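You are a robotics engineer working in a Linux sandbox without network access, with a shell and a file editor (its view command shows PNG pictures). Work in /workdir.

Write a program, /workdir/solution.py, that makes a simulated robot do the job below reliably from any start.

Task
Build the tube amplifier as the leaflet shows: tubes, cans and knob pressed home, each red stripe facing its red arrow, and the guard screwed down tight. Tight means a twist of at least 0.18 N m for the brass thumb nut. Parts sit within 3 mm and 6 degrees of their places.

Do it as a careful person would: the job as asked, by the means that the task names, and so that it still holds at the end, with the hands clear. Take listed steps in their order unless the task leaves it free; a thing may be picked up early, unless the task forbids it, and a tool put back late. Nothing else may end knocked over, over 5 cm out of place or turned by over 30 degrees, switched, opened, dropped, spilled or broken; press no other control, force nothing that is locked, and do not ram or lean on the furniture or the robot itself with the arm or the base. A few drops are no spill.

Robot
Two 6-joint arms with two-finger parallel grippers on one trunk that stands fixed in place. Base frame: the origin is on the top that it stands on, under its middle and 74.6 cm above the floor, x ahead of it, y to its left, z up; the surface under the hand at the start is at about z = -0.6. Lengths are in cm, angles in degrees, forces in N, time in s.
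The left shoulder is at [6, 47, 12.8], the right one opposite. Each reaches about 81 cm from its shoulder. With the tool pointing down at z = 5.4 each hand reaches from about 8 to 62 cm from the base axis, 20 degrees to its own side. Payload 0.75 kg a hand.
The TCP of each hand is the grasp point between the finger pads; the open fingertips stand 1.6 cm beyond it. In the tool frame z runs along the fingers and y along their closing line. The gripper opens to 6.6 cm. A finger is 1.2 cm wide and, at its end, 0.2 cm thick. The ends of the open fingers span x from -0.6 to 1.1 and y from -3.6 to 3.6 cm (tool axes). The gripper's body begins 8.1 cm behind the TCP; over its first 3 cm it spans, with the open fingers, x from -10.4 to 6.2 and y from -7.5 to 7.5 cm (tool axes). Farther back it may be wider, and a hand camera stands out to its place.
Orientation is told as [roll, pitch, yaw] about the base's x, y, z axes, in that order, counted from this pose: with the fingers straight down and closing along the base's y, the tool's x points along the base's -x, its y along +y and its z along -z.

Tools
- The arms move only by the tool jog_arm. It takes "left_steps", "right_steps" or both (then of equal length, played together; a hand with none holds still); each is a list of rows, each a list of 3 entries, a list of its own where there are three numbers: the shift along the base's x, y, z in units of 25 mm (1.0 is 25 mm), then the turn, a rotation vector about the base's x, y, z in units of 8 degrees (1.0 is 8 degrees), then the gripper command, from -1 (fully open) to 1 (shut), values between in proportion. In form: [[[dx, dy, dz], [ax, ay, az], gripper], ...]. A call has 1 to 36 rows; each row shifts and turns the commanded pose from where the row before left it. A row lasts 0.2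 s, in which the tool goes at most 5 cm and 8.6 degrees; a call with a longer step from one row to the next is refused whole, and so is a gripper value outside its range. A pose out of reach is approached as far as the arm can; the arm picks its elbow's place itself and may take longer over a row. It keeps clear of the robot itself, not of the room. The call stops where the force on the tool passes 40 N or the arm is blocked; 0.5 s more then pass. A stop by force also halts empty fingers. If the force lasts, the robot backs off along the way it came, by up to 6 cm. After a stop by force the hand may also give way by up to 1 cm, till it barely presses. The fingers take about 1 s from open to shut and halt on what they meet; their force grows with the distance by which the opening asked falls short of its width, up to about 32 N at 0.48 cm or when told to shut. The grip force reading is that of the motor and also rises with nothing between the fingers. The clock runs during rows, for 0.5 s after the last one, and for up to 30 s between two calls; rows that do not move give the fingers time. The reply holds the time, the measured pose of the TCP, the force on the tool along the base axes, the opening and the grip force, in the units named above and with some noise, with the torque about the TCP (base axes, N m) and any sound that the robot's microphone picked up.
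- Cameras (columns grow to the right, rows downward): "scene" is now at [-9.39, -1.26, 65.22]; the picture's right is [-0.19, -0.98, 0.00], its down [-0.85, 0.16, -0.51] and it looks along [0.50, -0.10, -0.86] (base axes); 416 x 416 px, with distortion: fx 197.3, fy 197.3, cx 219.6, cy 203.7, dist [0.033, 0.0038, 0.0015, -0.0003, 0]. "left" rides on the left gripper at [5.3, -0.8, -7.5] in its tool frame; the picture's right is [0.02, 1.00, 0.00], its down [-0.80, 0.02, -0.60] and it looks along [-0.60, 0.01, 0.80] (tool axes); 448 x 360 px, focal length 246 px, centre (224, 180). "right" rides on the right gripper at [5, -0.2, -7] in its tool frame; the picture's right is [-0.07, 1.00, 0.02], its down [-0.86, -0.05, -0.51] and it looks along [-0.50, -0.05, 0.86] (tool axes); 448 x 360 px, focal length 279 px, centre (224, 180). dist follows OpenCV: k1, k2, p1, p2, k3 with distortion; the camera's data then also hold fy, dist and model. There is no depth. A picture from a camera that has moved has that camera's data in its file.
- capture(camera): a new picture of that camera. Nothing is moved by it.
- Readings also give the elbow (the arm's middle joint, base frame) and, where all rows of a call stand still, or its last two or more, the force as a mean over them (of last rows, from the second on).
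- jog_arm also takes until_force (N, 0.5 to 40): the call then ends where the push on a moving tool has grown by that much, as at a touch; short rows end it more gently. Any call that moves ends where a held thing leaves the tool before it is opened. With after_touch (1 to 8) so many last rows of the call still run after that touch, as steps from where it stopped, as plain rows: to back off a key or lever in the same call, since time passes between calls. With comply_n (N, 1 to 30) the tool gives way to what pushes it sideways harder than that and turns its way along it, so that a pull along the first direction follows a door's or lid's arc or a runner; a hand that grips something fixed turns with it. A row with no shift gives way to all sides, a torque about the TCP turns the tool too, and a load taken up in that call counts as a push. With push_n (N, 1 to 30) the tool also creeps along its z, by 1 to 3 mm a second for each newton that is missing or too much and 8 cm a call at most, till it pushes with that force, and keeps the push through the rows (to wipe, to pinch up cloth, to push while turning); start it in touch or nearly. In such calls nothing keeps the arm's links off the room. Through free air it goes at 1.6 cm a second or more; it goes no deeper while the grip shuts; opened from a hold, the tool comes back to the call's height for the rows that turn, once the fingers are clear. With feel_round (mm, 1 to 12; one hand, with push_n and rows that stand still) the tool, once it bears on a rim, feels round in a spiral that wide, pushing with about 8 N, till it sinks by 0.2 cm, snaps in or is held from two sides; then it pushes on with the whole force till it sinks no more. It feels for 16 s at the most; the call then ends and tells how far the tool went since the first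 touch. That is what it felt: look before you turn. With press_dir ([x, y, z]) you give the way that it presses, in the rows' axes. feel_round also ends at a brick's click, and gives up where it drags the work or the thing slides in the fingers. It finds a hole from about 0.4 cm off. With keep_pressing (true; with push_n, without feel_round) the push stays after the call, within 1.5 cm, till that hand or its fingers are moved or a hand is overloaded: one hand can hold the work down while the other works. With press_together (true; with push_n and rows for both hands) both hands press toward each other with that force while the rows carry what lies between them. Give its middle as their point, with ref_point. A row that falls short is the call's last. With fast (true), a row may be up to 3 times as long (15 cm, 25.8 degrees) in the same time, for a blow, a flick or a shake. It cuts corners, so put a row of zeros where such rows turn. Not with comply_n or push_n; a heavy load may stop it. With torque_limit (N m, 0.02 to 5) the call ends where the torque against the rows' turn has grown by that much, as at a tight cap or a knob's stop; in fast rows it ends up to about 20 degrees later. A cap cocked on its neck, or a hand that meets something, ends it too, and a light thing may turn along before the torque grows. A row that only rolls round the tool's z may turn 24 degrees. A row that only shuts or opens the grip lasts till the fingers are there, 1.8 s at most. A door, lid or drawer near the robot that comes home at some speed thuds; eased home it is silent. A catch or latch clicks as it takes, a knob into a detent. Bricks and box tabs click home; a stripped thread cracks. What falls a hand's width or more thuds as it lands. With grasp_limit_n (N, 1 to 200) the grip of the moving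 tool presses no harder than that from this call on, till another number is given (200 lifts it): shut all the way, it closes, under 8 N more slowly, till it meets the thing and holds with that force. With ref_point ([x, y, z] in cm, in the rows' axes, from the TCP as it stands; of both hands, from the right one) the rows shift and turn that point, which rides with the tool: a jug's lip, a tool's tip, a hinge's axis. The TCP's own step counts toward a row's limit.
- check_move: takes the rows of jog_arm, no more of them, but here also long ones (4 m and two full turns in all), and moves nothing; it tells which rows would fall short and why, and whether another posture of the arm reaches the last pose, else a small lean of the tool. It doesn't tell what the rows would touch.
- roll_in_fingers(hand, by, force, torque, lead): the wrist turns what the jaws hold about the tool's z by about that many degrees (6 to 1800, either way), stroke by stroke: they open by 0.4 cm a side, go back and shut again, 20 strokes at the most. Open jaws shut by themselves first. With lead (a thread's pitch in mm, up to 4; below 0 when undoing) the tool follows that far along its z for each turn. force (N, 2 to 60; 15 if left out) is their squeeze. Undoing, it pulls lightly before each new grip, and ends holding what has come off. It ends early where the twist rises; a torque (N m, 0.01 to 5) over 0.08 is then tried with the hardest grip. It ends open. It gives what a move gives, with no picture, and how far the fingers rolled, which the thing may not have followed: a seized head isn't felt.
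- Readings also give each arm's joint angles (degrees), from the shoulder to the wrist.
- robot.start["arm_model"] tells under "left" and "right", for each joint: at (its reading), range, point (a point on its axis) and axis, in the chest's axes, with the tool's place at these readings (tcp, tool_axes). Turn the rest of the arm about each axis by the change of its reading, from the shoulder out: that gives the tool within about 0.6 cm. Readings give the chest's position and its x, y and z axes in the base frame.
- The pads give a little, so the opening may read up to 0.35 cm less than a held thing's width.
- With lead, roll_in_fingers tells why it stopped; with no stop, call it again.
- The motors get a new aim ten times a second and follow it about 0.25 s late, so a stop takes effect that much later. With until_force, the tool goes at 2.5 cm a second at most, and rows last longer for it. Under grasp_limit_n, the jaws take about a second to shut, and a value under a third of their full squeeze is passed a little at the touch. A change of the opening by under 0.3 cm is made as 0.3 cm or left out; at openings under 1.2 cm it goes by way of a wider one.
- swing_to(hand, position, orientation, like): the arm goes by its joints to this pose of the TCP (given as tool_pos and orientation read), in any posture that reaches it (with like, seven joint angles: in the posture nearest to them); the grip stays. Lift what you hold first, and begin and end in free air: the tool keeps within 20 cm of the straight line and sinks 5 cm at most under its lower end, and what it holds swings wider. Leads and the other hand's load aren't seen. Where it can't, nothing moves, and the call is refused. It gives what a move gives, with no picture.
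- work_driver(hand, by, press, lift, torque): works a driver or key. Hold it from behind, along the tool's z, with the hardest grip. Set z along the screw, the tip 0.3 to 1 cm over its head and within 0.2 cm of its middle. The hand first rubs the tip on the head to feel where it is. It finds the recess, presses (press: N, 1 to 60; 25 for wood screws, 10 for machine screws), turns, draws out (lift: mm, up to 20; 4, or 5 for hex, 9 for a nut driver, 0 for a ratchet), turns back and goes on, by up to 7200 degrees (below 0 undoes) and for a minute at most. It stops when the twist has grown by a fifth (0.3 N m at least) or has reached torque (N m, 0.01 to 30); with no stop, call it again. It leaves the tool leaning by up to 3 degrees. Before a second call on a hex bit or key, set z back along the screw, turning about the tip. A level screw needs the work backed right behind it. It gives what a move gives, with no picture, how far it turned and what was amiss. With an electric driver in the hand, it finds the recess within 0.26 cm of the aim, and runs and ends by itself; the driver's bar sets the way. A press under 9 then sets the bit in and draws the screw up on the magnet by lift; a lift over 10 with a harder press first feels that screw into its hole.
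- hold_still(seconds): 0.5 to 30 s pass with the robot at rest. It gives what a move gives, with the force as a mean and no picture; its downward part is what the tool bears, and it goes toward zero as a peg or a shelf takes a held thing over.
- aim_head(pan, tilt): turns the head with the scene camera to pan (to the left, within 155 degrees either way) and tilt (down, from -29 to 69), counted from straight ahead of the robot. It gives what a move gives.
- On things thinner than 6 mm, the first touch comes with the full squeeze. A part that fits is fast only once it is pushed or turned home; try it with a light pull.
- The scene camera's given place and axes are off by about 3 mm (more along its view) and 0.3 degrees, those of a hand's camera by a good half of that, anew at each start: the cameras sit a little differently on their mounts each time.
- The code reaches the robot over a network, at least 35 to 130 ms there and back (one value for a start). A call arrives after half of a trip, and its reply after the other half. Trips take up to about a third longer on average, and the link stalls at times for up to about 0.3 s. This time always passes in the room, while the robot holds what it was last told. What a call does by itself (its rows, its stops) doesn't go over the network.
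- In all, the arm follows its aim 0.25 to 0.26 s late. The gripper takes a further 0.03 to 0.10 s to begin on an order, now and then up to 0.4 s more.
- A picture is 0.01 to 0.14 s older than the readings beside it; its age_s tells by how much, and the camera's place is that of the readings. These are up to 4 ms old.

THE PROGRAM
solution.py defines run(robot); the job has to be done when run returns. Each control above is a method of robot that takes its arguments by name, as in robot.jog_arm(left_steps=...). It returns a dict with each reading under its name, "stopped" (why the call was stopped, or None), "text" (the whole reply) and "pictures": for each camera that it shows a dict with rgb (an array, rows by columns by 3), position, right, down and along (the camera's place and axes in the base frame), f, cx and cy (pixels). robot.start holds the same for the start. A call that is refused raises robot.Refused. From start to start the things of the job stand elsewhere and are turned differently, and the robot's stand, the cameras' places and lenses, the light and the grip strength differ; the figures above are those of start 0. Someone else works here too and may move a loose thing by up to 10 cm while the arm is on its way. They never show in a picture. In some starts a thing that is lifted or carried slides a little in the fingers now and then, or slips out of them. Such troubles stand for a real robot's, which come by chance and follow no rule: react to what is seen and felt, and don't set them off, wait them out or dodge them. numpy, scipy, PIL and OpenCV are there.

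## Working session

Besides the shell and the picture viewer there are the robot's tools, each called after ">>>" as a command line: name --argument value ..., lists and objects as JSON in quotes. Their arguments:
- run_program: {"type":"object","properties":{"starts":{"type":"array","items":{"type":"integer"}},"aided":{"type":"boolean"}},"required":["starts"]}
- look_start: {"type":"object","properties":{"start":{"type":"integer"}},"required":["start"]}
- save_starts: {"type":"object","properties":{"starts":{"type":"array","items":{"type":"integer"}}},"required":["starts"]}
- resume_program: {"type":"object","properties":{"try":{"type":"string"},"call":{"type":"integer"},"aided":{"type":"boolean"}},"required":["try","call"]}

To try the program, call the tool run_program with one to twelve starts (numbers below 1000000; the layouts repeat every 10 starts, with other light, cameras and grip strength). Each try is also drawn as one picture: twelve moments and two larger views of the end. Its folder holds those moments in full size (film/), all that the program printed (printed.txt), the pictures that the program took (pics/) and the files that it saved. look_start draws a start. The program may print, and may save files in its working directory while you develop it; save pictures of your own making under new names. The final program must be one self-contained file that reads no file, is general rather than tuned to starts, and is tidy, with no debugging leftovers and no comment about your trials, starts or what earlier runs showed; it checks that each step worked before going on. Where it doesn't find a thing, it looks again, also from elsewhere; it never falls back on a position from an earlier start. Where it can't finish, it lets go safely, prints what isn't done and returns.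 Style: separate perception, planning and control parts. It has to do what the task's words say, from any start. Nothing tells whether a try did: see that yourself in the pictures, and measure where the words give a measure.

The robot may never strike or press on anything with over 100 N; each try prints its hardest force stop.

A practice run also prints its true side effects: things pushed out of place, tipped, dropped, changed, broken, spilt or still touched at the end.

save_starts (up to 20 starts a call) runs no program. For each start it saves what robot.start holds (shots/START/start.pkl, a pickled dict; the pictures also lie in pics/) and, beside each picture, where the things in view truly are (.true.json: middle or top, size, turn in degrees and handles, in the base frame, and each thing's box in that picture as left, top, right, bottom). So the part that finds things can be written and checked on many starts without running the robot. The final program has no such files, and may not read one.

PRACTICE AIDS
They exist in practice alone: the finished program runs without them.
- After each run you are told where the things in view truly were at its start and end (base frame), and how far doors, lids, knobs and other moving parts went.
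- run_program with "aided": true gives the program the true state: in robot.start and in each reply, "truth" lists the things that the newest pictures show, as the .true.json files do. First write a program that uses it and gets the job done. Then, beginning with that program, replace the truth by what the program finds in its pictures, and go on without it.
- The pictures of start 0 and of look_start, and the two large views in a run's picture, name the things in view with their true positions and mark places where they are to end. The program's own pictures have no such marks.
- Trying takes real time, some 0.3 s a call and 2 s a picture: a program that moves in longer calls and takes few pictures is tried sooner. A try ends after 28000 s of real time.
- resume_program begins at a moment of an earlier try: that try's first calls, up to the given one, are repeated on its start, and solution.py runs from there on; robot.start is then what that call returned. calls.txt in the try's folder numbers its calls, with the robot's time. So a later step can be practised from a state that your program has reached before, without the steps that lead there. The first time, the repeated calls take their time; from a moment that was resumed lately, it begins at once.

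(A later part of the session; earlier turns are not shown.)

```bash
cd /workdir; cat src/80_handling.py src/60_control.py src/62_rig.py
```

```text
# ======================================================================================
# Control: picking up, passing on and setting down
# ======================================================================================

class Handler:
    """Gets a part into a hand that holds it fit for its seat."""

    def __init__(self, rig, lookout, planner):
        self.rig, self.lookout, self.planner, self.world = rig, lookout, planner, rig.world
        self.misses = []     # tool poses at which the fingers did not get hold of a part

    def approach(self, pick):
        """Takes the open hand in front of a part and looks whether it is still there."""
        _, part, arm, grip, opening = pick
        arm.asked_opening = min(opening, FULL_OPENING)
        self.rig.reach(arm, part.pose @ grip @ Planner.BACK_OFF)
        view, screens, point = self.lookout.look(arm), self.world.screens(part), origin(part.pose @ grip)
        pivot = inverse(part.pose) @ frame(point, point - view.eye, view.pose[:3, 0])
        pose = search_pose(part.kind, self.world.scale, part.pose, [view], [0.2, 0.2, 0.05, 0.5, 0.5, 2], pivot,
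                           screens).pose
        seen = likeness(part.kind, self.world.scale, pose, [view], screens) > part.kind.doubt * 0.6
        log("  take: off", untwist(inverse(part.pose @ grip) @ pose @ grip), round(likeness(part.kind, self.world.scale, pose, [view], screens), 2))  #dev
        show(view, part.kind, pose, "take")  #dev
        if seen:
            part.pose = pose
        return seen

    def grasp(self, pick):
        _, part, arm, grip, _ = pick
        tool = part.pose @ grip
        self.misses.append(tool)
        arm.glide(tool @ shift(z=-2.6), speed=1.5, rest=2)
        arm.settle(tool @ shift(z=-2.6), tolerance=0.12, tries=2)
        arm.glide(tool, speed=0.6, rest=2)
        arm.settle(tool, tolerance=0.2, tries=1 if norm(origin(arm.pose - tool)) > 0.5 else 0)
        log("  at", untwist(inverse(tool) @ arm.pose))  #dev
        if norm(origin(arm.pose - tool)) > 0.7:
            arm.back_off()
            raise Setback(f"the fingers did not get round the {part.kind.name}")
        arm.set_opening(0.0)
        log("  shut", arm.opening, arm.reply[arm.hand + "_grip_force"])  #dev
        if abs(arm.opening + 0.2 - self.planner.grips(part.kind).widths.mean()) > 0.5:
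            self.let_go(arm, pick.opening)
            raise Setback(f"the fingers did not shut on the {part.kind.name}")
        self.misses.pop()
        part.pose = squared_up(part.kind, part.pose, arm.pose)
        arm.hold(part)

    def let_go(self, arm, opening=None):
        arm.relax()
        arm.load = None
        arm.set_opening(opening or arm.opening + 1.1, grasp_limit_n=200)
        arm.back_off()

    def choose(self, seat):
        """The loose part that is easiest to bring to the seat, confirmed by a close look."""
        for _ in range(4):
            if not self.world.loose(seat.kind):
                self.lookout.find_parts()
            parts = self.world.loose(seat.kind)
            part = min(parts, key=lambda part: cheapest(self.picks(part, seat)).cost, default=None)
            if part and self.lookout.confirm(part):
                return part
            if part:
                self.lookout.search_near(part)
        raise Setback(f"no {seat.kind.name} was found")

    def picks(self, part, seat):
        """Ways to pick a part up, the best one first; those like an earlier miss come later."""
        def cost(pick):
            unlike = [norm(untwist(inverse(miss) @ part.pose @ pick.grip) / [2, 2, 2, 20, 20, 20]) for miss in self.misses]
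            return pick.cost + 2 * np.exp(-np.square(unlike)).sum()

        picks = self.planner.picks(part, self.planner.prospects(part, seat))
        return sorted((pick._replace(cost=cost(pick)) for pick in picks), key=lambda pick: pick.cost)

    def pick_up(self, seat):
        """Lifts a part for the seat; returns the arm that holds it."""
        for last_try in (False, True):
            part = self.choose(seat)
            for pick in self.picks(part, seat)[:150]:
                self.rig.park(self.rig.other(pick.arm))
                if pick.arm.admits(pick.arm.kinematics.joints(part.pose @ pick.grip @ [Planner.BACK_OFF, np.eye(4)])):
                    break
            else:
                raise Setback(f"no hand can get at the {part.kind.name}")
            log("  pick", round(pick.cost, 1), pick.arm.hand, desc(pick.grip), round(pick.opening, 1), origin(part.pose))  #dev
            if self.approach(pick) or last_try:
                break
        self.grasp(pick)
        pick.arm.glide(shift(z=3) @ pick.arm.pose)
        return pick.arm

    def pass_on(self, giver, handover):
        """Hands the part to the other arm, which is returned."""
        part, taker = giver.load, self.rig.other(giver)
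        log("  pass", round(handover.cost, 1), desc(handover.grip), origin(handover.meeting))  #dev
        self.rig.park(taker)
        self.rig.reach(giver, handover.meeting @ giver.grip)
        measured = self.lookout.measure_hold(giver, self.lookout.watch(giver))
        pick = Pick(0, part, taker, handover.grip, giver.opening + 1.6)
        if not self.approach(pick) and not measured:
            raise Setback(f"the {part.kind.name} was not seen in the {giver.hand} hand")
        self.grasp(pick)
        self.let_go(giver)
        self.rig.park(giver)
        return taker

    def examine(self, arm):
        """Measures how the part sits in the fingers. A keyed one is turned till its stripe faces a camera."""
        part = arm.load
        if not part.kind.slender:
            self.lookout.measure_hold(arm, self.lookout.watch(arm))
            return
        sides, shunned = [Y, -Y], []
        for _ in range(7 if part.kind.keyed else 3):
            showing = self.planner.showing(arm, sides, shunned)
            if showing.pose is None:
                break
            self.rig.park(self.rig.other(arm))
            self.rig.reach(arm, showing.pose @ arm.grip)
            side = max(sides, key=lambda side: arm.pose[2, :3] @ side)
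            views = self.lookout.watch(arm, [side])
            measured = self.lookout.measure_hold(arm, views)
            if measured and not part.kind.keyed:
                return
            if not measured or part.oriented and side @ arm.grip[0, :3] > 0.9:
                shunned.append(origin(arm.pose))
            if measured:
                squareness = self.lookout.read_stripe(part, views)
                arm.hold(part)
                if squareness > 0.75:
                    return
                sides = [arm.grip[0, :3] if part.oriented else (inverse(arm.grip) @ turn("z", 135) @ arm.grip)[:3, :3] @ side]
        raise Setback(f"it was not seen how the {part.kind.name} sits in the {arm.hand} hand")

    def set_down(self, arm, pose):
        log("  set down", origin(pose))  #dev
        self.rig.park(self.rig.other(arm))
        self.rig.reach(arm, shift(z=2.5) @ pose @ arm.grip)
        arm.glide(shift(z=0.8) @ pose @ arm.grip, rest=2)
        arm.dip(origin(arm.load.pose - pose)[2] + 0.4, 3)
        self.let_go(arm)

    def empty_hands(self):
        """Sets down what is held. A part that can only lie on its side may have to change hands for it."""
        arm = self.rig.holder()
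        for _ in range(3 if arm else 0):
            place = cheapest(self.planner.resting_places(arm))
            if place.pose is not None:
                return self.set_down(arm, place.pose)
            lengthwise = np.abs(axis_of(self.planner.grips(arm.load.kind).poses)[..., 2])
            handover = self.planner.handover(arm, self.rig.other(arm), 10 * lengthwise)
            if np.isinf(handover.cost):
                break
            arm = self.pass_on(arm, handover)
        if arm:
            raise Setback(f"there is no room to set the {arm.load.kind.name} down")

    def bring(self, seat):
        """Returns an arm that holds a part so that it can put it into the seat."""
        for regrips in range(6):
            arm = self.rig.holder() or self.pick_up(seat)
            if np.isfinite(self.planner.seating(arm, seat).cost):
                self.examine(arm)
            seating = self.planner.seating(arm, seat)
            log("  seating cost", round(seating.cost, 1))  #dev
            if seating.cost < 2.5 + regrips ** 2:
                return arm
            prospects = self.planner.prospects(arm.load, seat)
            handover = self.planner.handover(arm, self.rig.other(arm), prospects[self.rig.other(arm)])
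            options = [seating, handover]
            if arm.load.kind.squat or np.isinf(cheapest(options).cost):
                options.append(self.planner.setting_down(arm, prospects))
            best = cheapest(options)
            if np.isinf(best.cost):
                break
            if best is seating:
                return arm
            if best is handover:
                self.pass_on(arm, handover)
            else:
                self.set_down(arm, best.pose)
        raise Setback(f"no hold was found for the {seat.name}")
# ======================================================================================
# Control: moving the soft arms accurately
# ======================================================================================

class Arm:
    """Drives one arm along joint paths, making up for the sag and the friction of its joints."""

    STIFFNESS = np.radians([43.0, 265.0, 227.0, 10.6, 37.0, 10.4])     # N m for a degree
    FRICTION = np.array([0.13, 0.50, 0.37, 0.07, 0.16, 0.11])          # degrees
    FRICTION_BY_LOAD = np.array([0.0, 0.075, 0.0, 0.25, 0.2, 0.0])     # degrees for a N m
    SAG = np.array([0.0, 0.26, 0.25, 0.0, 0.04, 0.0])
    SAG_BY_LOAD = np.array([0.0, 0.184, 0.0, 0.52, 0.39, 0.0])
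    DRAG = 4.0                                                         # N by which the shoulder's friction is in doubt
    LEEWAY = np.array([0.08, 0.0, 0.08, 0.2, 0.2, 0.3])                # degrees
    SHOULDER, ROLL = np.eye(6)[[1, 5]]
    FINGERS_DOWN = np.diag([-1.0, 1.0, -1.0])

    def __init__(self, robot, hand):
        self.robot, self.hand = robot, hand
        self.kinematics = Kinematics(hand, robot.start)     # as calibrated
        self.nominal = Kinematics(hand, robot.start)        # as the robot itself reckons
        self.load = self.grip = None     # the part in the fingers, and the tool's pose in its frame
        self.snapped = False             # something has been heard to snap in
        self.read(robot.start)
        picture = robot.start["pictures"].get(hand) or robot.capture(camera=hand)["pictures"][hand]
        self.colour_gains = np.ones(3)
        self.given_mount = inverse(self.kinematics.tool(self.motors)) @ camera_pose(picture)
        self.mount = self.given_mount
        self.sense = np.zeros(6)         # the way in which each joint last moved
        self.course = self.q             # the joint angles last aimed at
        self.command = None              # the motors' present aim, while it is known exactly
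        self.strain = None               # while the tool bears on something: how far the aim lies beyond them
        self.asked_opening = self.opening
        self.at_rest = True

    def read(self, reply):
        """Takes the motor angles that best agree with the rounded readings of joints and tool."""
        motors = np.delete(np.array(reply[self.hand + "_joint angles"], float), 2)
        attitude = Rotation.from_euler("xyz", reply[self.hand + "_orientation"], degrees=True)
        tool = self.nominal.tool(motors)
        spin = attitude * Rotation.from_matrix(self.FINGERS_DOWN @ tool[:3, :3].T)
        weights = np.repeat([1 / 0.01, 1 / np.radians(0.03)], 3)
        errors = np.r_[reply[self.hand + "_tool_pos"] - origin(tool), spin.as_rotvec()] * weights
        rows = np.radians(self.nominal.jacobian(motors)) * weights[:, None]
        self.motors = motors + np.linalg.solve(rows.T @ rows + np.eye(6) / 0.03 ** 2, rows.T @ errors)
        self.opening = reply[self.hand + "_opening"]
        self.torque = np.array(reply[self.hand + "_ft_torque"])
        self.snapped |= "snap" in str(reply.get("heard"))
        self.hindrance = reply["stopped"] or ("out of reach" if "out of reach" in reply["text"] else "")
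        if self.hindrance:
            self.command, self.strain, self.sense = None, None, np.zeros(6)
        self.reply = reply  #dev
        if self.load:
            self.load.pose = self.pose @ inverse(self.grip)
            if self.opening < 0.8:
                part, self.load = self.load, None
                raise Setback(f"the {part.kind.name} has slipped from the {self.hand} hand", part)

    def hold(self, part):
        """Notes that the part, at its present pose, rides with the tool."""
        self.load, self.grip = part, inverse(part.pose) @ self.pose

    @property
    def q(self):
        return self.motors + self.kinematics.offset

    @property
    def pose(self):
        return self.kinematics.tool(self.q)

    def camera(self, q):
        return self.kinematics.tool(q) @ self.mount

    def aim(self, q, sense):
        """The motor aim under which joints that move in this sense come to rest at q."""
        load = self.kinematics.weight_torques(q)
        return (q - self.kinematics.offset - self.SAG - self.SAG_BY_LOAD * load
                + sense * (self.FRICTION + self.FRICTION_BY_LOAD * np.abs(load)))

    def rows(self, aims):
        poses = self.nominal.tool(aims)
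        shifts = np.diff(origin(poses), axis=0) / 2.5
        turns = untwist(poses[1:] @ inverse(poses[:-1]))[:, 3:] / 8.0
        grip = float(np.clip(1 - 2 * self.asked_opening / FULL_OPENING, -1, 1))
        return [[a.tolist(), b.tolist(), grip] for a, b in zip(shifts, turns)]

    def admits(self, waypoints):
        """Whether the robot finds the way through these joint waypoints clear of its own body."""
        path = self.paced(np.array([self.q, *waypoints]), 3.5)
        path = path[np.linspace(0, len(path) - 1, min(len(path), 30)).round().astype(int)]
        rows = self.rows(np.array([self.aim(self.q, self.sense), *self.aim(path, 0)]))
        return "would meet" not in self.robot.check_move(**{self.hand + "_steps": rows})["text"]

    def anchor(self):
        """Gives the motors their aim afresh, so that it is known exactly. Only then can one joint be
        turned far without stirring the others."""
        command = self.aim(self.q, self.sense)
        tool = self.nominal.tool(command)
        angles = Rotation.from_matrix(tool[:3, :3] @ self.FINGERS_DOWN).as_euler("xyz", degrees=True)
        self.read(self.robot.swing_to(hand=self.hand, position=origin(tool).tolist(), orientation=angles.tolist(),
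                                      like=np.insert(command, 2, 0).tolist()))
        self.command = command

    def send(self, aims, **options):
        """Moves the motors' aim as from the first of these through the others. Returns False if the
        robot cut the move short."""
        aims, rows = np.array(aims), []
        if self.command is not None:
            aims += self.command - aims[0]
            self.command = aims[-1]
        for step, spin, grip in self.rows(aims):
            pieces = int(max(norm(step) / 1.9, norm(spin) / 1.03)) + 1
            rows += [[np.divide(step, pieces).tolist(), np.divide(spin, pieces).tolist(), grip]] * pieces
        for first in range(0, len(rows), 36):
            reply = self.robot.jog_arm(**{self.hand + "_steps": rows[first:first + 36]}, **options)
            self.read(reply)
            if self.hindrance:
                return False
        return True

    def paced(self, knots, speed):
        """One set of joint angles for each row, easing in and out, at `speed` cm a row at most."""
        dense = np.concatenate([np.linspace(a, b, 24, endpoint=False) for a, b in zip(knots, knots[1:])]
                               + [knots[-1:]])
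        poses = self.kinematics.tool(dense)
        steps = untwist(inverse(poses[:-1]) @ poses[1:])
        lengths = np.maximum.reduce([norm(steps[:, :3]), norm(steps[:, 3:]) / 1.8,
                                     np.abs(np.diff(dense, axis=0)).max(1) / 2.2])
        way = np.r_[0, np.cumsum(lengths + 1e-9)]
        count = int(np.ceil(way[-1] / speed + (1.3 if way[-1] > speed / 2 else 0)))
        shares = np.minimum.reduce([np.ones(count), 0.6 * np.arange(1, count + 1), 0.37 * np.arange(count, 0, -1)])
        stations = np.cumsum(shares) / shares.sum() * way[-1]
        return np.column_stack([np.interp(stations, way, angles) for angles in dense.T])

    def follow(self, waypoints, speed=3.5, rest=0, strain=None, **options):
        """Goes through joint waypoints, then stays for `rest` rows.

        A move with a strain is one in touch with something: the motors' aim ends so far beyond the
        last waypoint, and the next move starts from that aim.
        """
        start, former = (self.q, np.zeros(6)) if self.strain is None else (self.course, self.strain)
        path = np.array([start, *self.paced(np.array([start, *waypoints]), speed)])
        senses = [self.sense]
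        for change in np.diff(path, axis=0):
            senses.append(np.where(np.abs(change) > 0.004, np.sign(change), senses[-1]))
        strains = np.linspace(former, np.zeros(6) if strain is None else strain, len(path))
        aims = list(self.aim(path, np.array(senses)) + strains)
        self.sense, self.course, self.strain, self.at_rest = senses[-1], path[-1], strain, rest >= 3
        return self.send(aims + aims[-1:] * rest, **options)

    @property
    def startled(self):
        """Whether the last move was cut short only because empty fingers lost touch with something."""
        return "left the tool" in str(self.hindrance)

    def glide(self, target, speed=1.0, rest=0):
        """Goes straight to a tool pose."""
        for _ in range(3):
            self.relax()
            step = untwist(inverse(self.pose) @ target)
            count = int(np.ceil(max(norm(step[:3]), norm(step[3:]) / 3) + 1e-6))
            path = self.kinematics.joints(self.pose @ twist(np.outer(np.arange(1, count + 1) / count, step)))
            if self.kinematics.slack(path).min() < -3 or np.abs(np.diff([self.q, *path], axis=0)).max() > 40:
                break
            if self.follow(path, speed, rest):
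                return
            if not self.startled:
                break
        raise Setback(f"the {self.hand} arm could not go straight to its goal")

    def back_off(self):
        """Draws the tool back along its fingers, or lifts it where the joints do not allow that."""
        poses = self.pose @ shift(z=-np.arange(5.5, 2.9, -0.5))
        within = self.kinematics.slack(self.kinematics.joints(poses)) > -1
        if within.any():
            self.glide(poses[np.argmax(within)], speed=1.2)
        else:
            self.rise(3.5)

    def lifted(self, q, height):
        """The joint angles at which the shoulder alone has raised the tool by the height."""
        return q + self.SHOULDER * height / np.radians(self.kinematics.jacobian(q)[2, 1])

    def above(self, tool, height):
        """The pose from which a dip by the height leads to a tool pose."""
        return self.kinematics.tool(self.lifted(self.kinematics.joints(tool), height))

    def rise(self, height):
        self.relax()
        self.follow([self.lifted(self.q, height)], 0.5, 2)

    def dip(self, travel, force, line=None):
        """Lowers the tool by the shoulder alone, step by step, till it has gone so far, bears down with
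        the force, or something snaps in; it then goes on bearing down. Given the joint angles of a line
        to keep to, the other joints are steered there under the load, which is eased while they stray."""
        self.relax()
        start, floor = self.q, origin(self.pose)[2] - travel
        jacobian = self.kinematics.jacobian(start)
        give = -jacobian[2] / 100 / self.STIFFNESS     # degrees for a newton
        stride = (self.lifted(start, -0.25) - start)[1] / give[1]
        aimed, push, astray, idle, stay, arrived = 0.0, 0.0, 0.0, None, np.zeros(6), travel < 0.1 or self.snapped
        trace = []  #dev
        top = self.pose  #dev
        for _ in range(32):
            if arrived and astray < 0.15:
                break
            step = 0.0 if arrived else min(stride + 0.3 * push, force - push + 1.0, 6.0 if line is None else 3.5)
            aimed += step * (np.clip((0.27 - astray) / 0.13, -1, 1) if push > 8 else 1)
            strain = (stay + 0.85 * give * push) * (1 - self.SHOULDER)
            if not self.follow([start + self.SHOULDER * give * aimed], 0.3, 2, strain):
                break
            went = (self.q - start)[1] / give[1]
            if idle is None and went > 0.2 * stride:
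                idle = np.clip(aimed - went, -self.DRAG, self.DRAG)
            push = max(aimed - went - (self.DRAG if idle is None else idle), 0.0)
            arrived = arrived or origin(self.pose)[2] < floor + 0.1 or push >= force or self.snapped
            if line is not None and (push > 3 or arrived):
                miss = (line - self.q) * (1 - self.SHOULDER)
                stay = np.clip(stay + 0.7 * (miss - np.clip(miss, -self.LEEWAY, self.LEEWAY)), -2.5, 2.5)
                astray = norm(jacobian[:2] @ np.radians(miss))
            trace.append(f"{push:.0f}:{100 * origin(top - self.pose)[2]:.0f}/{100 * astray:.0f}")  #dev
        log("    dip", *trace[-14:], "snap" * self.snapped, "i", idle and round(idle), np.round(self.reply[self.hand + "_force"]))  #dev

    def roll(self, angle, speed=4.4, **options):
        """Turns the last joint alone by an angle, clockwise as seen along the fingers. Returns False if
        the robot cut the turn short."""
        start, strain = (self.q, np.zeros(6)) if self.strain is None else (self.course, self.strain)
        return self.follow([start + self.ROLL * self.kinematics.side * angle], speed, 2, strain, **options)

    def twist(self):
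        """What the last joint's turns have built up since the arm was last relaxed, in N m."""
        return 0.0 if self.strain is None else self.kinematics.side * (self.course - self.q)[5] * self.STIFFNESS[5]

    def relax(self):
        """Takes the aim back to where the tool is, so that it presses no more."""
        if self.strain is not None:
            aims = np.linspace(self.aim(self.course, self.sense) + self.strain, self.aim(self.q, 0), 4)
            self.sense, self.strain = np.zeros(6), None
            self.send([*aims, aims[-1]])

    def settle(self, target, point=np.zeros(3), tolerance=0.05, tries=6):
        """Creeps till a point of the tool is within the tolerance of where the target pose has it."""
        for _ in range(tries):
            miss = apply(target, point) - apply(self.pose, point)
            lean = untwist(target @ inverse(self.pose))[3:]
            if norm(miss * [1, 1, 0.3]) < tolerance and norm(lean) < 0.5 + 4 * tolerance:
                return
            self.follow([self.q + self.nudge(miss, lean, apply(self.pose, point))], rest=3)

    def nudge(self, miss, lean, point):
        """A small change of the joints that corrects the tool, reversing as few of them as it can."""
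        jacobian = self.kinematics.jacobian(self.q, point)
        weights = np.array([1, 1, 0.3, 0.12, 0.12, 0.12])
        rows = np.vstack([np.radians(jacobian[:3]), jacobian[3:]]) * weights[:, None]
        wanted = np.r_[miss, lean] * weights
        options = []
        for moving in itertools.product((0.0, 1.0), repeat=6):
            used = rows * moving
            change = np.linalg.solve(used.T @ used + 1e-3 * np.eye(6), used.T @ wanted)
            doubt = moving * (0.02 + 0.15 * self.FRICTION * (change * self.sense <= 0))
            options.append((np.sum((used @ change - wanted) ** 2) + np.sum((rows * doubt) ** 2), change))
        return min(options, key=lambda option: option[0])[1]

    def set_opening(self, opening, **options):
        self.asked_opening = opening
        self.at_rest = True
        return self.send([self.motors] * 3, **options)

    def look(self):
        """A picture from the hand's camera, with the arm at rest."""
        if not self.at_rest:
            self.read(self.robot.hold_still(seconds=0.6))
            self.at_rest = True
        picture = self.robot.capture(camera=self.hand)["pictures"][self.hand]
        return View(picture, self.camera(self.q), self.colour_gains)
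class Rig:
    """Both arms, moved clear of the work and of each other."""

    def __init__(self, robot):
        self.robot = robot
        self.arms = {hand: Arm(robot, hand) for hand in HANDS}
        self.world = None
        self.unexplored = []

    def other(self, arm):
        return next(other for other in self.arms.values() if other is not arm)

    def holder(self):
        return next((arm for arm in self.arms.values() if arm.load), None)

    def space(self, arm):
        other = self.other(arm)
        solids = self.world.obstacles(arm.load) + self.unexplored + arm_solids(other.kinematics, other.q)
        load = arm.load and carry(inverse(arm.grip), self.world.balls_of(arm.load))
        return Space(arm.kinematics, solids, max(arm.opening, arm.asked_opening), load)

    def way_to(self, arm, goal):
        """Joint waypoints to the goal that are free and that the robot admits, or None."""
        space = self.space(arm)
        for stations in ([arm.q, goal], [arm.q, PARKED, goal]):
            legs = [space.route(start, end) for start, end in zip(stations, stations[1:])]
            if any(leg is None for leg in legs):
                break
            if arm.admits(np.concatenate(legs)):
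                return np.concatenate(legs)
        return None

    def travel(self, arm, *goals):
        """Takes an arm to the first of these sets of joint angles to which there is a way."""
        arm.command = None
        for _ in range(3):
            way = next((way for goal in goals if (way := self.way_to(arm, goal)) is not None), None)
            if way is None:
                raise Setback(f"the {arm.hand} arm found no free way")
            arm.follow(way, rest=3)
            miss = untwist(inverse(arm.pose) @ arm.kinematics.tool(way[-1]))
            if norm(miss[:3]) < 1.5 and norm(miss[3:]) < 4 and np.abs(arm.q - way[-1]).max() < 12:
                return
            if arm.hindrance not in ("", "out of reach") and not arm.startled:
                break
        raise Setback(f"the {arm.hand} arm was held up on its way")

    def reach(self, arm, tool):
        self.travel(arm, arm.kinematics.joints(tool))

    def park(self, arm):
        if np.abs(arm.q - PARKED).max() > 3:
            self.travel(arm, PARKED)

    def park_both(self):
        for arm in self.arms.values():
            self.park(arm)
```

```bash
cd /workdir; cat src/24_kit.py src/25_seats.py; cat dev/util.py dev/e13.py
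```

```text
# ======================================================================================
# Models: the kit at its nominal size
# ======================================================================================

def patch(xs, ys, z, rgb):
    """Rows of x, y, z and the colour expected there."""
    return np.array([[x, y, z, *rgb] for x in xs for y in ys], float)


def outline(half_x, half_y, centre, colour, spacing):
    """The edges of a level rectangle."""
    return join([line_edge(centre + out * a - along * (b - 0.3), centre + out * a + along * (b - 0.3), out, colour,
                           max(int(2 * b / spacing), 6))
                 for out, along, a, b in ((X, Y, half_x, half_y), (-X, Y, half_x, half_y),
                                          (Y, X, half_y, half_x), (-Y, X, half_y, half_x))])


FELT_RGB = (85, 100, 70)
GLASS = Finish([0.18, 0.18, 0.18, -0.7], 16, (90, 95, 87), (190, 194, 187))
PORCELAIN = Finish([0.45, 0.45, 0.45, -1.0], 14, (135, 133, 130), (255, 255, 255))
STEEL = Finish(BRIGHT, 13, (100, 100, 100), (255, 255, 255))
CHROME = Finish(ANY_COLOUR, 40, (30, 30, 30), (255, 255, 255))
GETTER = Finish(ANY_COLOUR, 200, (0, 0, 0), (255, 255, 255))
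BAKELITE = Finish([-0.3, -0.3, -0.3, -0.6], 11, (8, 8, 8), (78, 75, 71))
GREY_PAINT = Finish([0, 0, 0, -1.4], 7, (45, 45, 44), (115, 114, 114))
BLUE_PAINT = Finish([-0.45, -0.3, 0.7, 0], 22, (30, 45, 85), (56, 88, 165), (130, 150, 205))
RED_PAINT = Finish([0.7, -0.6, -0.2, 0], 22, (75, 22, 20), (180, 35, 30), (220, 95, 85))
BRASS = Finish([0.55, 0.2, -0.7, 0], 16, (50, 38, 12), (120, 85, 25), (190, 140, 50))
GLOSSY_BRASS = Finish([0.6, 0.4, -0.15, 0], 24, (135, 105, 35), (195, 165, 60), (190, 190, 110), (195, 195, 185),
                      (255, 255, 250))


class Chassis:
    """The origin is the middle of the top plate; x runs from V1 to V4, y from knob to transformer."""

    HEIGHT = 5.03
    ROW = -0.5
    SOCKET_TOP, SOCKET_SEAT = 0.93, 0.85
    ROD_X, ROD_TOP, ROD_RADIUS = 10.8, 12.0, 0.3
    LARGE_X, SMALL_X = 2.8, 7.2
    CAN_X, CAN_Y = 8.5, 5.2
    KNOB_Y, KNOB_SEAT, SHAFT_TOP = -6.0, 0.3, 1.4
    GREY_SPOTS = patch(np.linspace(-3, 3, 7), [4.5, 5.2, 6.0], 6.3, ())
    PATCHES = np.concatenate([
        patch(np.linspace(-10.5, 10.5, 8), [-7.5, -4.5], 0, (215, 205, 170)),
        patch([-10.6, -6.0, 6.0, 10.6], [2.2, 7.6], 0, (215, 205, 170)),
        patch([-2.7, -0.9, 0.9, 2.7], [3.5, 5.2, 6.9], 5.5, (70, 70, 70)),
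        patch([-CAN_X, CAN_X], [CAN_Y], 0.7, (70, 70, 70)),
        patch([-12.5, 12.5], np.linspace(-7.5, 7.5, 5), 0, (85, 60, 45)),
        patch(np.linspace(-10, 10, 6), [-12, 12], -2.5, FELT_RGB)])

    def edges(self, eye):
        edges = []
        for side in (-1, 1):
            edges.append(line_edge([side * 11.47, -8, -0.1], [side * 11.47, 8, -0.1], side * X, -BRIGHT, 24))
            rim = line_edge([-11, side * 8.49, -0.12], [11, side * 8.49, -0.12], side * Y, -BRIGHT, 32)
            edges.append(choose(rim, facing(rim, eye) < -0.02))
            for x, outer, inner in ((self.LARGE_X, 1.69, 0.99), (self.SMALL_X, 1.19, 0.69)):
                edges.append(circle_edge([side * x, self.ROW, self.SOCKET_TOP], outer, [0, 0, -1, 0], 20))
                edges.append(hole_edges([side * x, self.ROW, 0.86], inner, 0.09, BRIGHT, 20, eye))
            for height, sense in ((0.9, -1), (0.0, 1)):
                ring = circle_edge([side * self.CAN_X, self.CAN_Y, height], 1.33, BRIGHT, 28)
                edges.append(choose(ring, sense * facing(ring, eye) > 0))
            x, green = side * self.LARGE_X, [0, 1, 0, 0]
            edges += [line_edge([x + lean * 0.06, -2.36, 0], [x + lean * 0.28, -2.96, 0], [lean, 0.4, 0], green, 3)
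                      for lean in (-1, 1)]
            edges.append(line_edge([x - 0.2, -3.1, 0], [x + 0.2, -3.1, 0], -Y, green, 3))
        return join(edges)

    def body(self):
        return box([-12.9, -8.7, -self.HEIGHT], [12.9, 8.7, 0])

    def transformer(self):
        return [box([-3.7, 2.7, 0], [3.7, 7.7, 5.9]), box([-4.1, 4.0, 0], [4.1, 6.4, 6.4])]

    def rods(self):
        return [post(side * self.ROD_X, self.ROW, self.ROD_RADIUS, 0, self.ROD_TOP) for side in (-1, 1)]

    def screens(self):
        return self.transformer() + self.rods()

    def solids(self):
        sockets = [post(side * x, y, radius, 0, self.SOCKET_TOP) for side in (-1, 1) for x, y, radius in (
            (self.LARGE_X, self.ROW, 1.7), (self.SMALL_X, self.ROW, 1.2), (self.CAN_X, self.CAN_Y, 1.35))]
        shaft = post(0, self.KNOB_Y, 0.3, 0, self.SHAFT_TOP)
        return [self.body(), shaft] + sockets + self.transformer() + self.rods()


class Board:
    """The origin is the middle of the felt; x runs from the rack to the guard's sleepers."""

    THICKNESS = 1.0
    RACK = np.array([-28.0, -6.5, 1.5])
    # x and y from the rack's middle, radius
    HOLES = ((-7, 4.5, 1.0), (0, 4.5, 1.0), (7, 4.5, 0.75), (-7, -4.5, 0.7), (0, -4.5, 0.7), (7, -4.5, 0.75))
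    PATCHES = np.concatenate([
        patch(RACK[0] + np.linspace(-9.5, 9.5, 6), RACK[1] + np.array([-6.5, -2, 2, 6.5]), RACK[2], (225, 195, 130)),
        patch(RACK[0] + np.linspace(-9.5, 9.5, 6), [4, 12], 0, FELT_RGB),
        patch([-15.5], [-14, -10, -6, -2], 0, FELT_RGB),
        patch([20, 26, 32, 39], [-5, 5, 14.5], 0, FELT_RGB),
        patch([-10, -4, 2, 8], [-14.5], 0, FELT_RGB)])

    def edges(self, eye):
        rack = outline(10.52, 7.52, self.RACK, -BRIGHT, 0.7)
        holes = [circle_edge(self.RACK + [x, y, 0], radius, BRIGHT, 16) for x, y, radius in self.HOLES]
        return join([choose(rack, facing(rack, eye) < 0), outline(40.6, 16.1, np.zeros(3), BRIGHT, 1.5), *holes])

    def screens(self):
        return [box(self.RACK - [10.2, 7.2, 1.5], self.RACK + [10.2, 7.2, -0.3])]

    def levels(self):
        """Table, felt, rack and sleepers: what things may lie on."""
        return [box([-150, -150, -20], [150, 150, -self.THICKNESS]), box([-41, -16.5, -1], [41, 16.5, 0]),
                box(self.RACK - [10.5, 7.5, 1.5], self.RACK + [10.5, 7.5, 0]),
                *(box([x - 0.5, -14.1, 0], [x + 0.5, -8.1, 1.4]) for x in (21.0, 31.0))]

    def leaflet(self):
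        return box([-80, 0, -2], [80, 30, 31]).moved(shift(y=19) @ turn("x", -20))

    def solids(self):
        return self.levels() + [post(x, 9, 0.3, 0, 2) for x in (22.0, 29.5)] + [self.leaflet()]


class Spindle:
    """A part that is round about its z axis, with the origin in the face on which it is seated.

    `profile` lists height, radius, and the finish of the surface from the entry before up to
    there (None for a mirror). `plainness` is how well a clear picture of it scores, and `doubt` the
    share of that which other things reach too. `rests` weighs lying, standing and standing on its
    head. `wires` is the height at which copper shows through glass.
    """

    def __init__(self, name, profile, plainness, rests, pins=None, wires=None, bore=None, keyed=False):
        self.name, self.profile, self.keyed = name, profile, keyed
        self.plainness, self.doubt, self.rests = plainness, 0.13 if wires else 0.3, rests
        self.pins, self.wires, self.bore = pins, wires, bore
        self.length = max(z for z, _, _ in profile)
        self.radius = max(r for _, r, _ in profile)
        self.bottom = -pins.length if pins else 0.0
        self.squat = self.length < 2 * self.radius
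        self.slender = not self.squat

    def bands(self):
        return [(z0, r0, z1, r1, finish) for (z0, r0, _), (z1, r1, finish) in zip(self.profile, self.profile[1:])]

    def radius_at(self, height):
        return max(r0 for z0, r0, z1, _, _ in self.bands() if z0 <= height <= z1)

    def symmetries(self):
        rolls = turn("z", np.arange(0, 360, 15))
        reversible = self.bore and self.bore.depth == self.length
        return np.concatenate([rolls, shift(z=self.length) @ turn("x", 180) @ rolls]) if reversible else rolls

    def leads(self):
        """The points that first meet the seat."""
        return np.array([self.bottom * Z])

    def balls(self):
        return np.array([[0, 0, z, 1.15 * self.radius] for z in np.linspace(
            self.bottom + 0.6 * self.radius, self.length - 0.6 * self.radius, int(self.length / self.radius))])

    def edges(self, eye):
        edges, faces = [], []
        bearing, distance = heading(eye), max(norm(eye[:2]), 1e-6)
        around = turn("z", bearing + np.arange(7.5, 360, 15))[:, :3, 0]
        for z0, r0, z1, r1, finish in self.bands():
            radial, axial = unit([z1 - z0, r0 - r1])
            faces.append((radial * around + axial * Z, finish))
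            cosine = (radial * r0 + axial * (z0 - eye[2])) / max(radial * distance, 1e-6)
            if finish and abs(cosine) < 1 and z1 - z0 > 0.25:
                for out in turn("z", bearing + np.degrees(np.arccos(cosine)) * np.array([-1, 1]))[:, :3, 0]:
                    count = int(np.ceil((z1 - z0) * distance / norm(eye) / 0.3))
                    edges.append(line_edge(r0 * out + z0 * Z, r1 * out + z1 * Z, out, -finish.contrast, count))
        for (z, r, _), (below, lower), (above, upper) in zip(self.profile[1:], faces, faces[1:]):
            points = r * around + z * Z
            first, second = (dot(unit(eye - points), normals) > 0.1 for normals in (below, above))
            rims = [(first & ~second, below + above, lower and lower.contrast),
                    (second & ~first, below + above, upper and upper.contrast)]
            if lower is not upper:
                change = (upper.contrast if upper else 0) - (lower.contrast if lower else 0)
                rims.append((first & second, np.cross(np.cross(Z, around), below + above), change))
            edges += [choose(Edges(points, np.cross(Z, around), outward, np.tile(-colour, (len(points), 1))), shown)
                      for shown, outward, colour in rims if colour is not None]
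        return join(edges)

    def skin(self, eye):
        """For each band that shows, its finish, points that face the eye, and how much it counts."""
        around = turn("z", heading(eye) + np.arange(0, 360, 30))[:, :3, 0]
        patches = []
        for z0, r0, z1, r1, finish in self.bands():
            width = np.hypot(z1 - z0, r1 - r0)
            shares = (np.arange(np.ceil(width / 0.9))[:, None, None] + 0.5) / np.ceil(width / 0.9)
            points = (r0 + shares * (r1 - r0)) * around + (z0 + shares * (z1 - z0)) * Z
            shown = dot(unit(eye - points), (z1 - z0) * around + (r0 - r1) * Z) > 0.4 * width
            if finish not in (None, GETTER) and shown.any():
                patches.append((finish, points[shown], np.sqrt(shown.mean() * width * (r0 + r1))))
        return patches

    def screens(self):
        return [post(0, 0, min(r0, r1) - 0.22, z0 + 0.2, z1 - 0.2) for z0, r0, z1, r1, _ in self.bands() if z1 - z0 > 1]

    def solids(self):
        pins = [post(0, 0, self.pins.radius, self.bottom, 0)] if self.pins else []
        return [post(0, 0, self.radius, 0, self.length)] + pins

    def attitudes(self):
        """For each way of resting on level ground, its weight and its poses about the origin."""
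        lying = turn("z", np.arange(0, 360, 15)) @ shift(-self.length / 2, 0, self.radius) @ turn("y", 90)
        ways = lying, shift(z=[-self.bottom]), shift(z=self.length) @ turn("y", [180])
        return [(chance, poses) for chance, poses in zip(self.rests, ways) if chance]


class Guard:
    """The bar over the tubes. The origin is the middle of its lower face; x runs along it."""

    name, plainness, doubt = "guard", 0.7, 0.4
    pins = wires = keyed = squat = slender = None
    HALF_LENGTH, HALF_WIDTH, THICKNESS = 12.2, 2.0, 0.5
    HOLES = [(side * x, radius) for side in (-1, 1)
             for x, radius in ((Chassis.LARGE_X, 0.78), (Chassis.SMALL_X, 0.78), (Chassis.ROD_X, 0.37))]

    def symmetries(self):
        turns = turn("z", [0, 180])
        return np.concatenate([turns, shift(z=self.THICKNESS) @ turn("x", 180) @ turns])

    def leads(self):
        return np.outer([-1, 1], Chassis.ROD_X * X)

    def balls(self):
        return patch(np.linspace(-11.4, 11.4, 16), [-1.2, 1.2], self.THICKNESS / 2, [1.0])

    def edges(self, eye):
        top, bottom = (outline(self.HALF_LENGTH, self.HALF_WIDTH, z * Z, ANY_COLOUR, 0.5) for z in (self.THICKNESS, 0))
        holes = [circle_edge([x, 0, self.THICKNESS], radius, ANY_COLOUR, 12) for x, radius in self.HOLES]
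        return join([choose(top, facing(top, eye) < 0.05), choose(bottom, facing(bottom, eye) >= 0.05), *holes])

    def skin(self, eye):
        xs = [x for x, _ in self.HOLES]
        return [(GREY_PAINT, patch(xs, [-1.4, 1.4], self.THICKNESS, ()), 1.0),
                (BAKELITE, patch([x for x, radius in self.HOLES if radius > 0.5], [0], self.THICKNESS, ()), 0.8)]

    def screens(self):
        return []

    def solids(self):
        return [box([-self.HALF_LENGTH, -self.HALF_WIDTH, 0], [self.HALF_LENGTH, self.HALF_WIDTH, self.THICKNESS])]

    def attitudes(self):
        return [(1.0, shift(z=1.0) @ turn("z", np.arange(0, 360, 5)) @ shift(Chassis.LARGE_X))]


Pins = namedtuple("Pins", "length radius")
Bore = namedtuple("Bore", "depth radius")
STRIPE = np.array([[1.64, 0, z] for z in (0.5, 0.8, 1.1, 1.4, 1.7)])     # along the rib on a large tube's base

CHASSIS, BOARD, GUARD = Chassis(), Board(), Guard()
CAN = Spindle("can", [(0, 0, None), (0, 1.25, BLUE_PAINT), (4.8, 1.25, BLUE_PAINT), (4.9, 1.1, BLUE_PAINT),
                      (4.9, 0, STEEL)], 0.55, (1, 0.9, 0.6), pins=Pins(0.8, 0.65))
LARGE_TUBE = Spindle("large tube", [(0, 0, None), (0, 1.55, None), (2.0, 1.55, BAKELITE), (2.0, 1.47, GLASS),
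                                    (6.9, 1.47, GLASS), (7.5, 1.08, GLASS), (7.8, 0.55, GETTER), (7.9, 0, GETTER)],
                     0.3, (1, 0.8, 0), pins=Pins(0.8, 0.9), wires=2.6, keyed=True)
SMALL_TUBE = Spindle("small tube", [(0, 0, None), (0, 1.07, None), (0.3, 1.05, PORCELAIN), (4.4, 1.03, GLASS),
                                    (4.95, 0.78, GLASS), (5.33, 0.4, GETTER), (5.5, 0, GETTER)],
                     0.42, (1, 0.7, 0), pins=Pins(0.8, 0.62), wires=0.85)
KNOB = Spindle("knob", [(0, 0, None), (0, 1.5, BAKELITE), (1.65, 1.5, BAKELITE), (1.8, 1.38, None), (1.8, 1.05, None),
                        (1.8, 0, STEEL)], 0.65, (0.6, 1, 0.6), bore=Bore(1.2, 0.35))
PILLAR = Spindle("pillar", [(0, 0, None), (0, 0.4, BAKELITE), (0, 0.72, STEEL), (10.4, 0.72, CHROME), (10.4, 0.4, STEEL),
                            (10.4, 0, BAKELITE)], 0.6, (0.7, 1, 0), bore=Bore(10.4, 0.38))
NUT = Spindle("thumb nut", [(0, 0, None), (0, 0.35, BAKELITE), (0, 1.3, GLOSSY_BRASS), (1.6, 1.3, BRASS),
                            (1.6, 0, GLOSSY_BRASS)], 0.6, (0.7, 1, 0.8), bore=Bore(1.2, 0.35))
# pose: where the part ends, in the chassis's frame; entry: how far above that it first meets the
# chassis; play: how far it is then sure to go in without force; fastening: "press", "rest" or "screw"
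Seat = namedtuple("Seat", "name kind pose entry play fastening")


def seat_pair(names, kind, x, y, z, *fit):
    return [Seat(f"{kind.name} {name}", kind, shift(side * x, y, z) @ turn("z", -90), *fit)
            for name, side in zip(names, (-1, 1))]


def leaflet_seats(c=CHASSIS):
    """The seats in the leaflet's order. A large tube's x axis, its stripe, points at the arrow."""
    ends, guard_top = ("by V1", "by V4"), PILLAR.length + GUARD.THICKNESS
    return [*seat_pair(("C1", "C2"), CAN, c.CAN_X, c.CAN_Y, c.SOCKET_SEAT, CAN.pins.length, 0.4, "press"),
            *seat_pair(("V2", "V3"), LARGE_TUBE, c.LARGE_X, c.ROW, c.SOCKET_SEAT, LARGE_TUBE.pins.length, 0.45, "press"),
            *seat_pair(("V1", "V4"), SMALL_TUBE, c.SMALL_X, c.ROW, c.SOCKET_SEAT, SMALL_TUBE.pins.length, 0.45, "press"),
            Seat("knob", KNOB, shift(0, c.KNOB_Y, c.KNOB_SEAT), c.SHAFT_TOP - c.KNOB_SEAT, 0.7, "press"),
            *seat_pair(ends, PILLAR, c.ROD_X, c.ROW, 0, c.ROD_TOP, 1.3, "rest"),
            Seat("guard", GUARD, shift(0, c.ROW, PILLAR.length), c.ROD_TOP - PILLAR.length, 1.4, "rest"),
            *seat_pair(ends, NUT, c.ROD_X, c.ROW, guard_top, c.ROD_TOP - guard_top, 0.4, "screw")]


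SEATS = leaflet_seats()


class FittedChassis(Chassis):
    """The chassis with parts in these seats. They hide much of it, but the guard adds edges of its own."""

    def __init__(self, seats):
        self.seats = seats

    def edges(self, eye):
        edges = [super().edges(eye)]
        for place in (origin(seat.pose) for seat in self.seats if seat.kind is GUARD):
            guard = GUARD.edges(eye - place)
            edges.append(guard._replace(points=guard.points + place))
        return join(edges)

    def screens(self):
        return super().screens() + [solid.moved(seat.pose).grown(-0.2) for seat in self.seats for solid in seat.kind.solids()]
import pickle, time, os, traceback
np.set_printoptions(precision=2, suppress=True, linewidth=200)
_LOG = []
def log(*a):
    with open('log.txt', 'a') as f: f.write(' '.join(map(str, a)) + '\n')
def print(*a): pass
class Spy:
    """records the replies of the robot"""
    def __init__(s, robot):
        s._r = robot; s.start = robot.start; s.Refused = robot.Refused; s.truth = {}; s.n = 0; s.clock = 0; s.ch = next((t for t in robot.start.get('truth') or [] if t['name'] == 'amplifier chassis'), dict(centre=[0, 0, 0], foot_top_z=[0, 0], yaw=0))
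        s._note(robot.start)
    def _note(s, r):
        if r.get('truth'): s.truth = r['truth']
        s.clock = r.get('clock', s.clock)
    def __getattr__(s, name):
        def call(**kw):
            r = getattr(s._r, name)(**kw); s.n += 1; s._note(r)
            known = ('stops so far', 'clock', 'left_', 'right_', 'chest', 'head pan', 'taken', 'heard: snap', 'left joints allow', 'right joints allow', 'every row')
            extra = [l for l in r['text'].split('\n') if not l.startswith(known)]
            if extra and name != 'check_move': log('   #', s.n, name, s.clock, ' | '.join(extra)[:260])
            if name == 'check_move' and 'short' in r['text']: log('   #', s.n, 'check', len(list(kw.values())[0]), r['text'][:330].replace('\n', '|'))
            if s.clock > CAP[0]: raise RuntimeError('time cap')
            return r
        return call
CAP = [3600]
def true_things(robot, name): return [t for t in robot.truth if t['name'] == name]
def keep(view, tag, **kw):
    os.makedirs('views', exist_ok=True)
    pickle.dump(dict(rgb=view.rgb, pose=view.pose, f=view.focal, c=view.centre + .5, clear=np.packbits(view.clear), tag=tag, **kw), open(f'views/{len(_LOG):03d}.pkl', 'wb'))
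    _LOG.append(dict(hand=kw['hand'])); return len(_LOG) - 1
TAG = ['']; RIG = []; _SHOWN = []
_look = Lookout.look
def _spy_look(self, arm):
    v = _look(self, arm); o = self.rig.other(arm); RIG[:] = [self.rig]; W = self.world
    v.index = keep(v, TAG[0], hand=arm.hand, foot=arm.kinematics.foot, offset=arm.kinematics.offset, motors=arm.motors, tool=arm.pose, other=o.pose, gains=arm.colour_gains, opening=arm.opening, clock=arm.robot.clock, call=arm.robot.n, truth=arm.robot.truth,
                   chassis=W.chassis, board=W.board, scale=W.scale, parts=[(p.kind.name, p.pose, bool(p.seat), p is arm.load, p is o.load) for p in W.parts], screens=[(s.pose, s.half, s.round) for s in v.screens]); return v
Lookout.look = _spy_look
def show(view, kind, pose, text=''):
    W = RIG[0].world; im = cv2.resize(view.rgb, None, fx=2, fy=2, interpolation=cv2.INTER_CUBIC)
    for k, p in zip(*((kind, pose) if isinstance(kind, list) else ([kind], [pose]))):
        for q in view.pixels(apply(p, visible_edges(k, W.scale, p, view).points)): cv2.circle(im, tuple(((q + .5) * 32 - 8).astype(int).tolist()), 22, (255, 0, 255), -1, cv2.LINE_AA, 4)
    cv2.putText(im, f'{view.index} {_LOG[view.index]["hand"]} {TAG[0]} {text}', (4, 26), 0, .9, (255, 255, 0), 2)
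    os.makedirs('shown', exist_ok=True); cv2.imwrite(f'shown/{len(_SHOWN):03d}.jpg', im[..., ::-1]); _SHOWN.append(1)
def rel(arm, goal):
    d = untwist(inverse(goal) @ arm.load.pose); R = goal[:3,:3]
    return np.r_[R @ d[:3], R @ d[3:]]
def desc(g): return f'{angle_between(axis_of(g),-Z):.0f}@{apply(g,[.3,0,.6]).round(1).tolist()}'.replace(' ','')
NAMES={'can':'capacitor can','large tube':'large vacuum tube','small tube':'small vacuum tube','knob':'volume knob','pillar':'guard pillar','thumb nut':'brass thumb nut','guard':'tube guard'}
def _true(robot, kind, pose):
    W = RIG[0].world; ch = true_things(robot, 'amplifier chassis')
    if ch: robot.ch = ch[0]
    off = origin(W.chassis) - [*robot.ch['centre'][:2], robot.ch['foot_top_z'][0] + W.scale * CHASSIS.HEIGHT]
    c = apply(pose, W.scale * Z * (.25 if kind is GUARD else (kind.length + kind.bottom) / 2))
    t = min(true_things(robot, NAMES[kind.name]), key=lambda t: norm(t['centre'] + off - c), default=None)
    return (c, t['centre'] + off, t) if t else (c, c * np.nan, dict(tilt=np.nan, yaw=np.nan))
def true_chassis(robot):
    W = RIG[0].world; ch = true_things(robot, 'amplifier chassis')
    if ch: robot.ch = ch[0]
    return f"C{robot.ch['centre'][:2]} {robot.ch['yaw']} W{origin(W.chassis).round(1)} {heading(W.chassis[:3, 0]):.1f}"
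def true_error(arm, pose):
    c, tc, t = _true(arm.robot, arm.load.kind, pose)
    return np.r_[(c - tc) @ arm.pose[:3, :3], angle_between(axis_of(pose), Z) - t['tilt']].round(1)
def true_state(robot, part):
    W = RIG[0].world; c, tc, t = _true(robot, part.kind, part.pose)
    home = min((_true(robot, part.kind, W.seat_pose(s))[0] for s in SEATS if s.kind is part.kind), key=lambda h: norm(h - c))
    return '' if np.isnan(tc[0]) else f"T{(tc - home).round(1)} t{t['tilt']} y{wrap(t['yaw'] - robot.ch['yaw']):.0f}"
def joint_state(arm):
    tau = arm.kinematics.jacobian(arm.motors).T @ np.r_[np.array(arm.reply[arm.hand + '_force']) / 100, arm.torque]
    if arm.strain is None: return ''
    return f"{(arm.aim(arm.course, arm.sense) + arm.strain - arm.aim(arm.q, 0))[[1, 2, 4]].round(1)} {(-tau / arm.STIFFNESS)[[1, 2, 4]].round(1)}"
def guarded(f):
    def run(robot):
        try: f(Spy(robot))
        except Exception: log(traceback.format_exc()); print(traceback.format_exc()[-200:])
        import resource; log('rss', resource.getrusage(0).ru_maxrss // 1000, 'cpu', round(time.process_time()))
    return run
def restore(robot, path):
    """the assembly as it stood when a saved view was taken"""
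    v = pickle.load(open(path, 'rb')); K = {k.name: k for k in (CAN, LARGE_TUBE, SMALL_TUBE, KNOB, PILLAR, NUT, GUARD)}
    first = pickle.load(open(os.path.dirname(path) + '/../model.pkl' if os.path.exists(os.path.dirname(path) + '/../model.pkl') else '/workdir/shots/0/start.pkl', 'rb'))
    robot.start = dict(robot.start, arm_model=first['arm_model'], pictures={})
    if 'left_opening' not in robot.start: robot.start.update({k: x for k, x in robot.hold_still(seconds=.5).items() if k != 'pictures'})
    robot.ch = next((t for t in v['truth'] if t['name'] == 'amplifier chassis'), robot.ch)
    A = Assembly(robot); W = A.world = A.rig.world = A.lookout.world = World(v['scale'], v['chassis'], v['board']); RIG[:] = [A.rig]
    k = int(path[-7:-4])
    for arm in A.rig.arms.values():
        u = next(u for u in (pickle.load(open(path[:-7] + f'{j:03d}.pkl', 'rb')) for j in range(k, -1, -1)) if u['hand'] == arm.hand)
        arm.kinematics.offset = wrap(arm.kinematics.joints(u['tool']) - u['motors']); arm.mount = inverse(u['tool']) @ u['pose']; arm.colour_gains = u['gains']
        if 'foot' in u: arm.kinematics.foot, arm.kinematics.offset = u['foot'], u['offset']
    for name, pose, seated, mine, others in v['parts']:
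        p = Part(K[name], pose); W.parts.append(p)
        if seated: p.seat, p.home = min((s for s in SEATS if s.kind is p.kind), key=lambda s: norm(origin(W.seat_pose(s) - pose))), True
        arm = A.rig.arms[v['hand']]
        for a in [arm] * mine + [A.rig.other(arm)] * others: a.hold(p); a.asked_opening = 0.0
    A.lookout.calibration = Calibration(A.rig.arms, W)
    A.handler = Handler(A.rig, A.lookout, Planner(list(A.rig.arms.values()), W)); A.fitter = Fitter(A.handler)
    return A
_run = run
@guarded
def run(robot):
    _run(robot); W = RIG[0].world
    log('END', robot.n, robot.clock, [s.name for s in SEATS if not (W.occupant(s) and W.occupant(s).home)])
```

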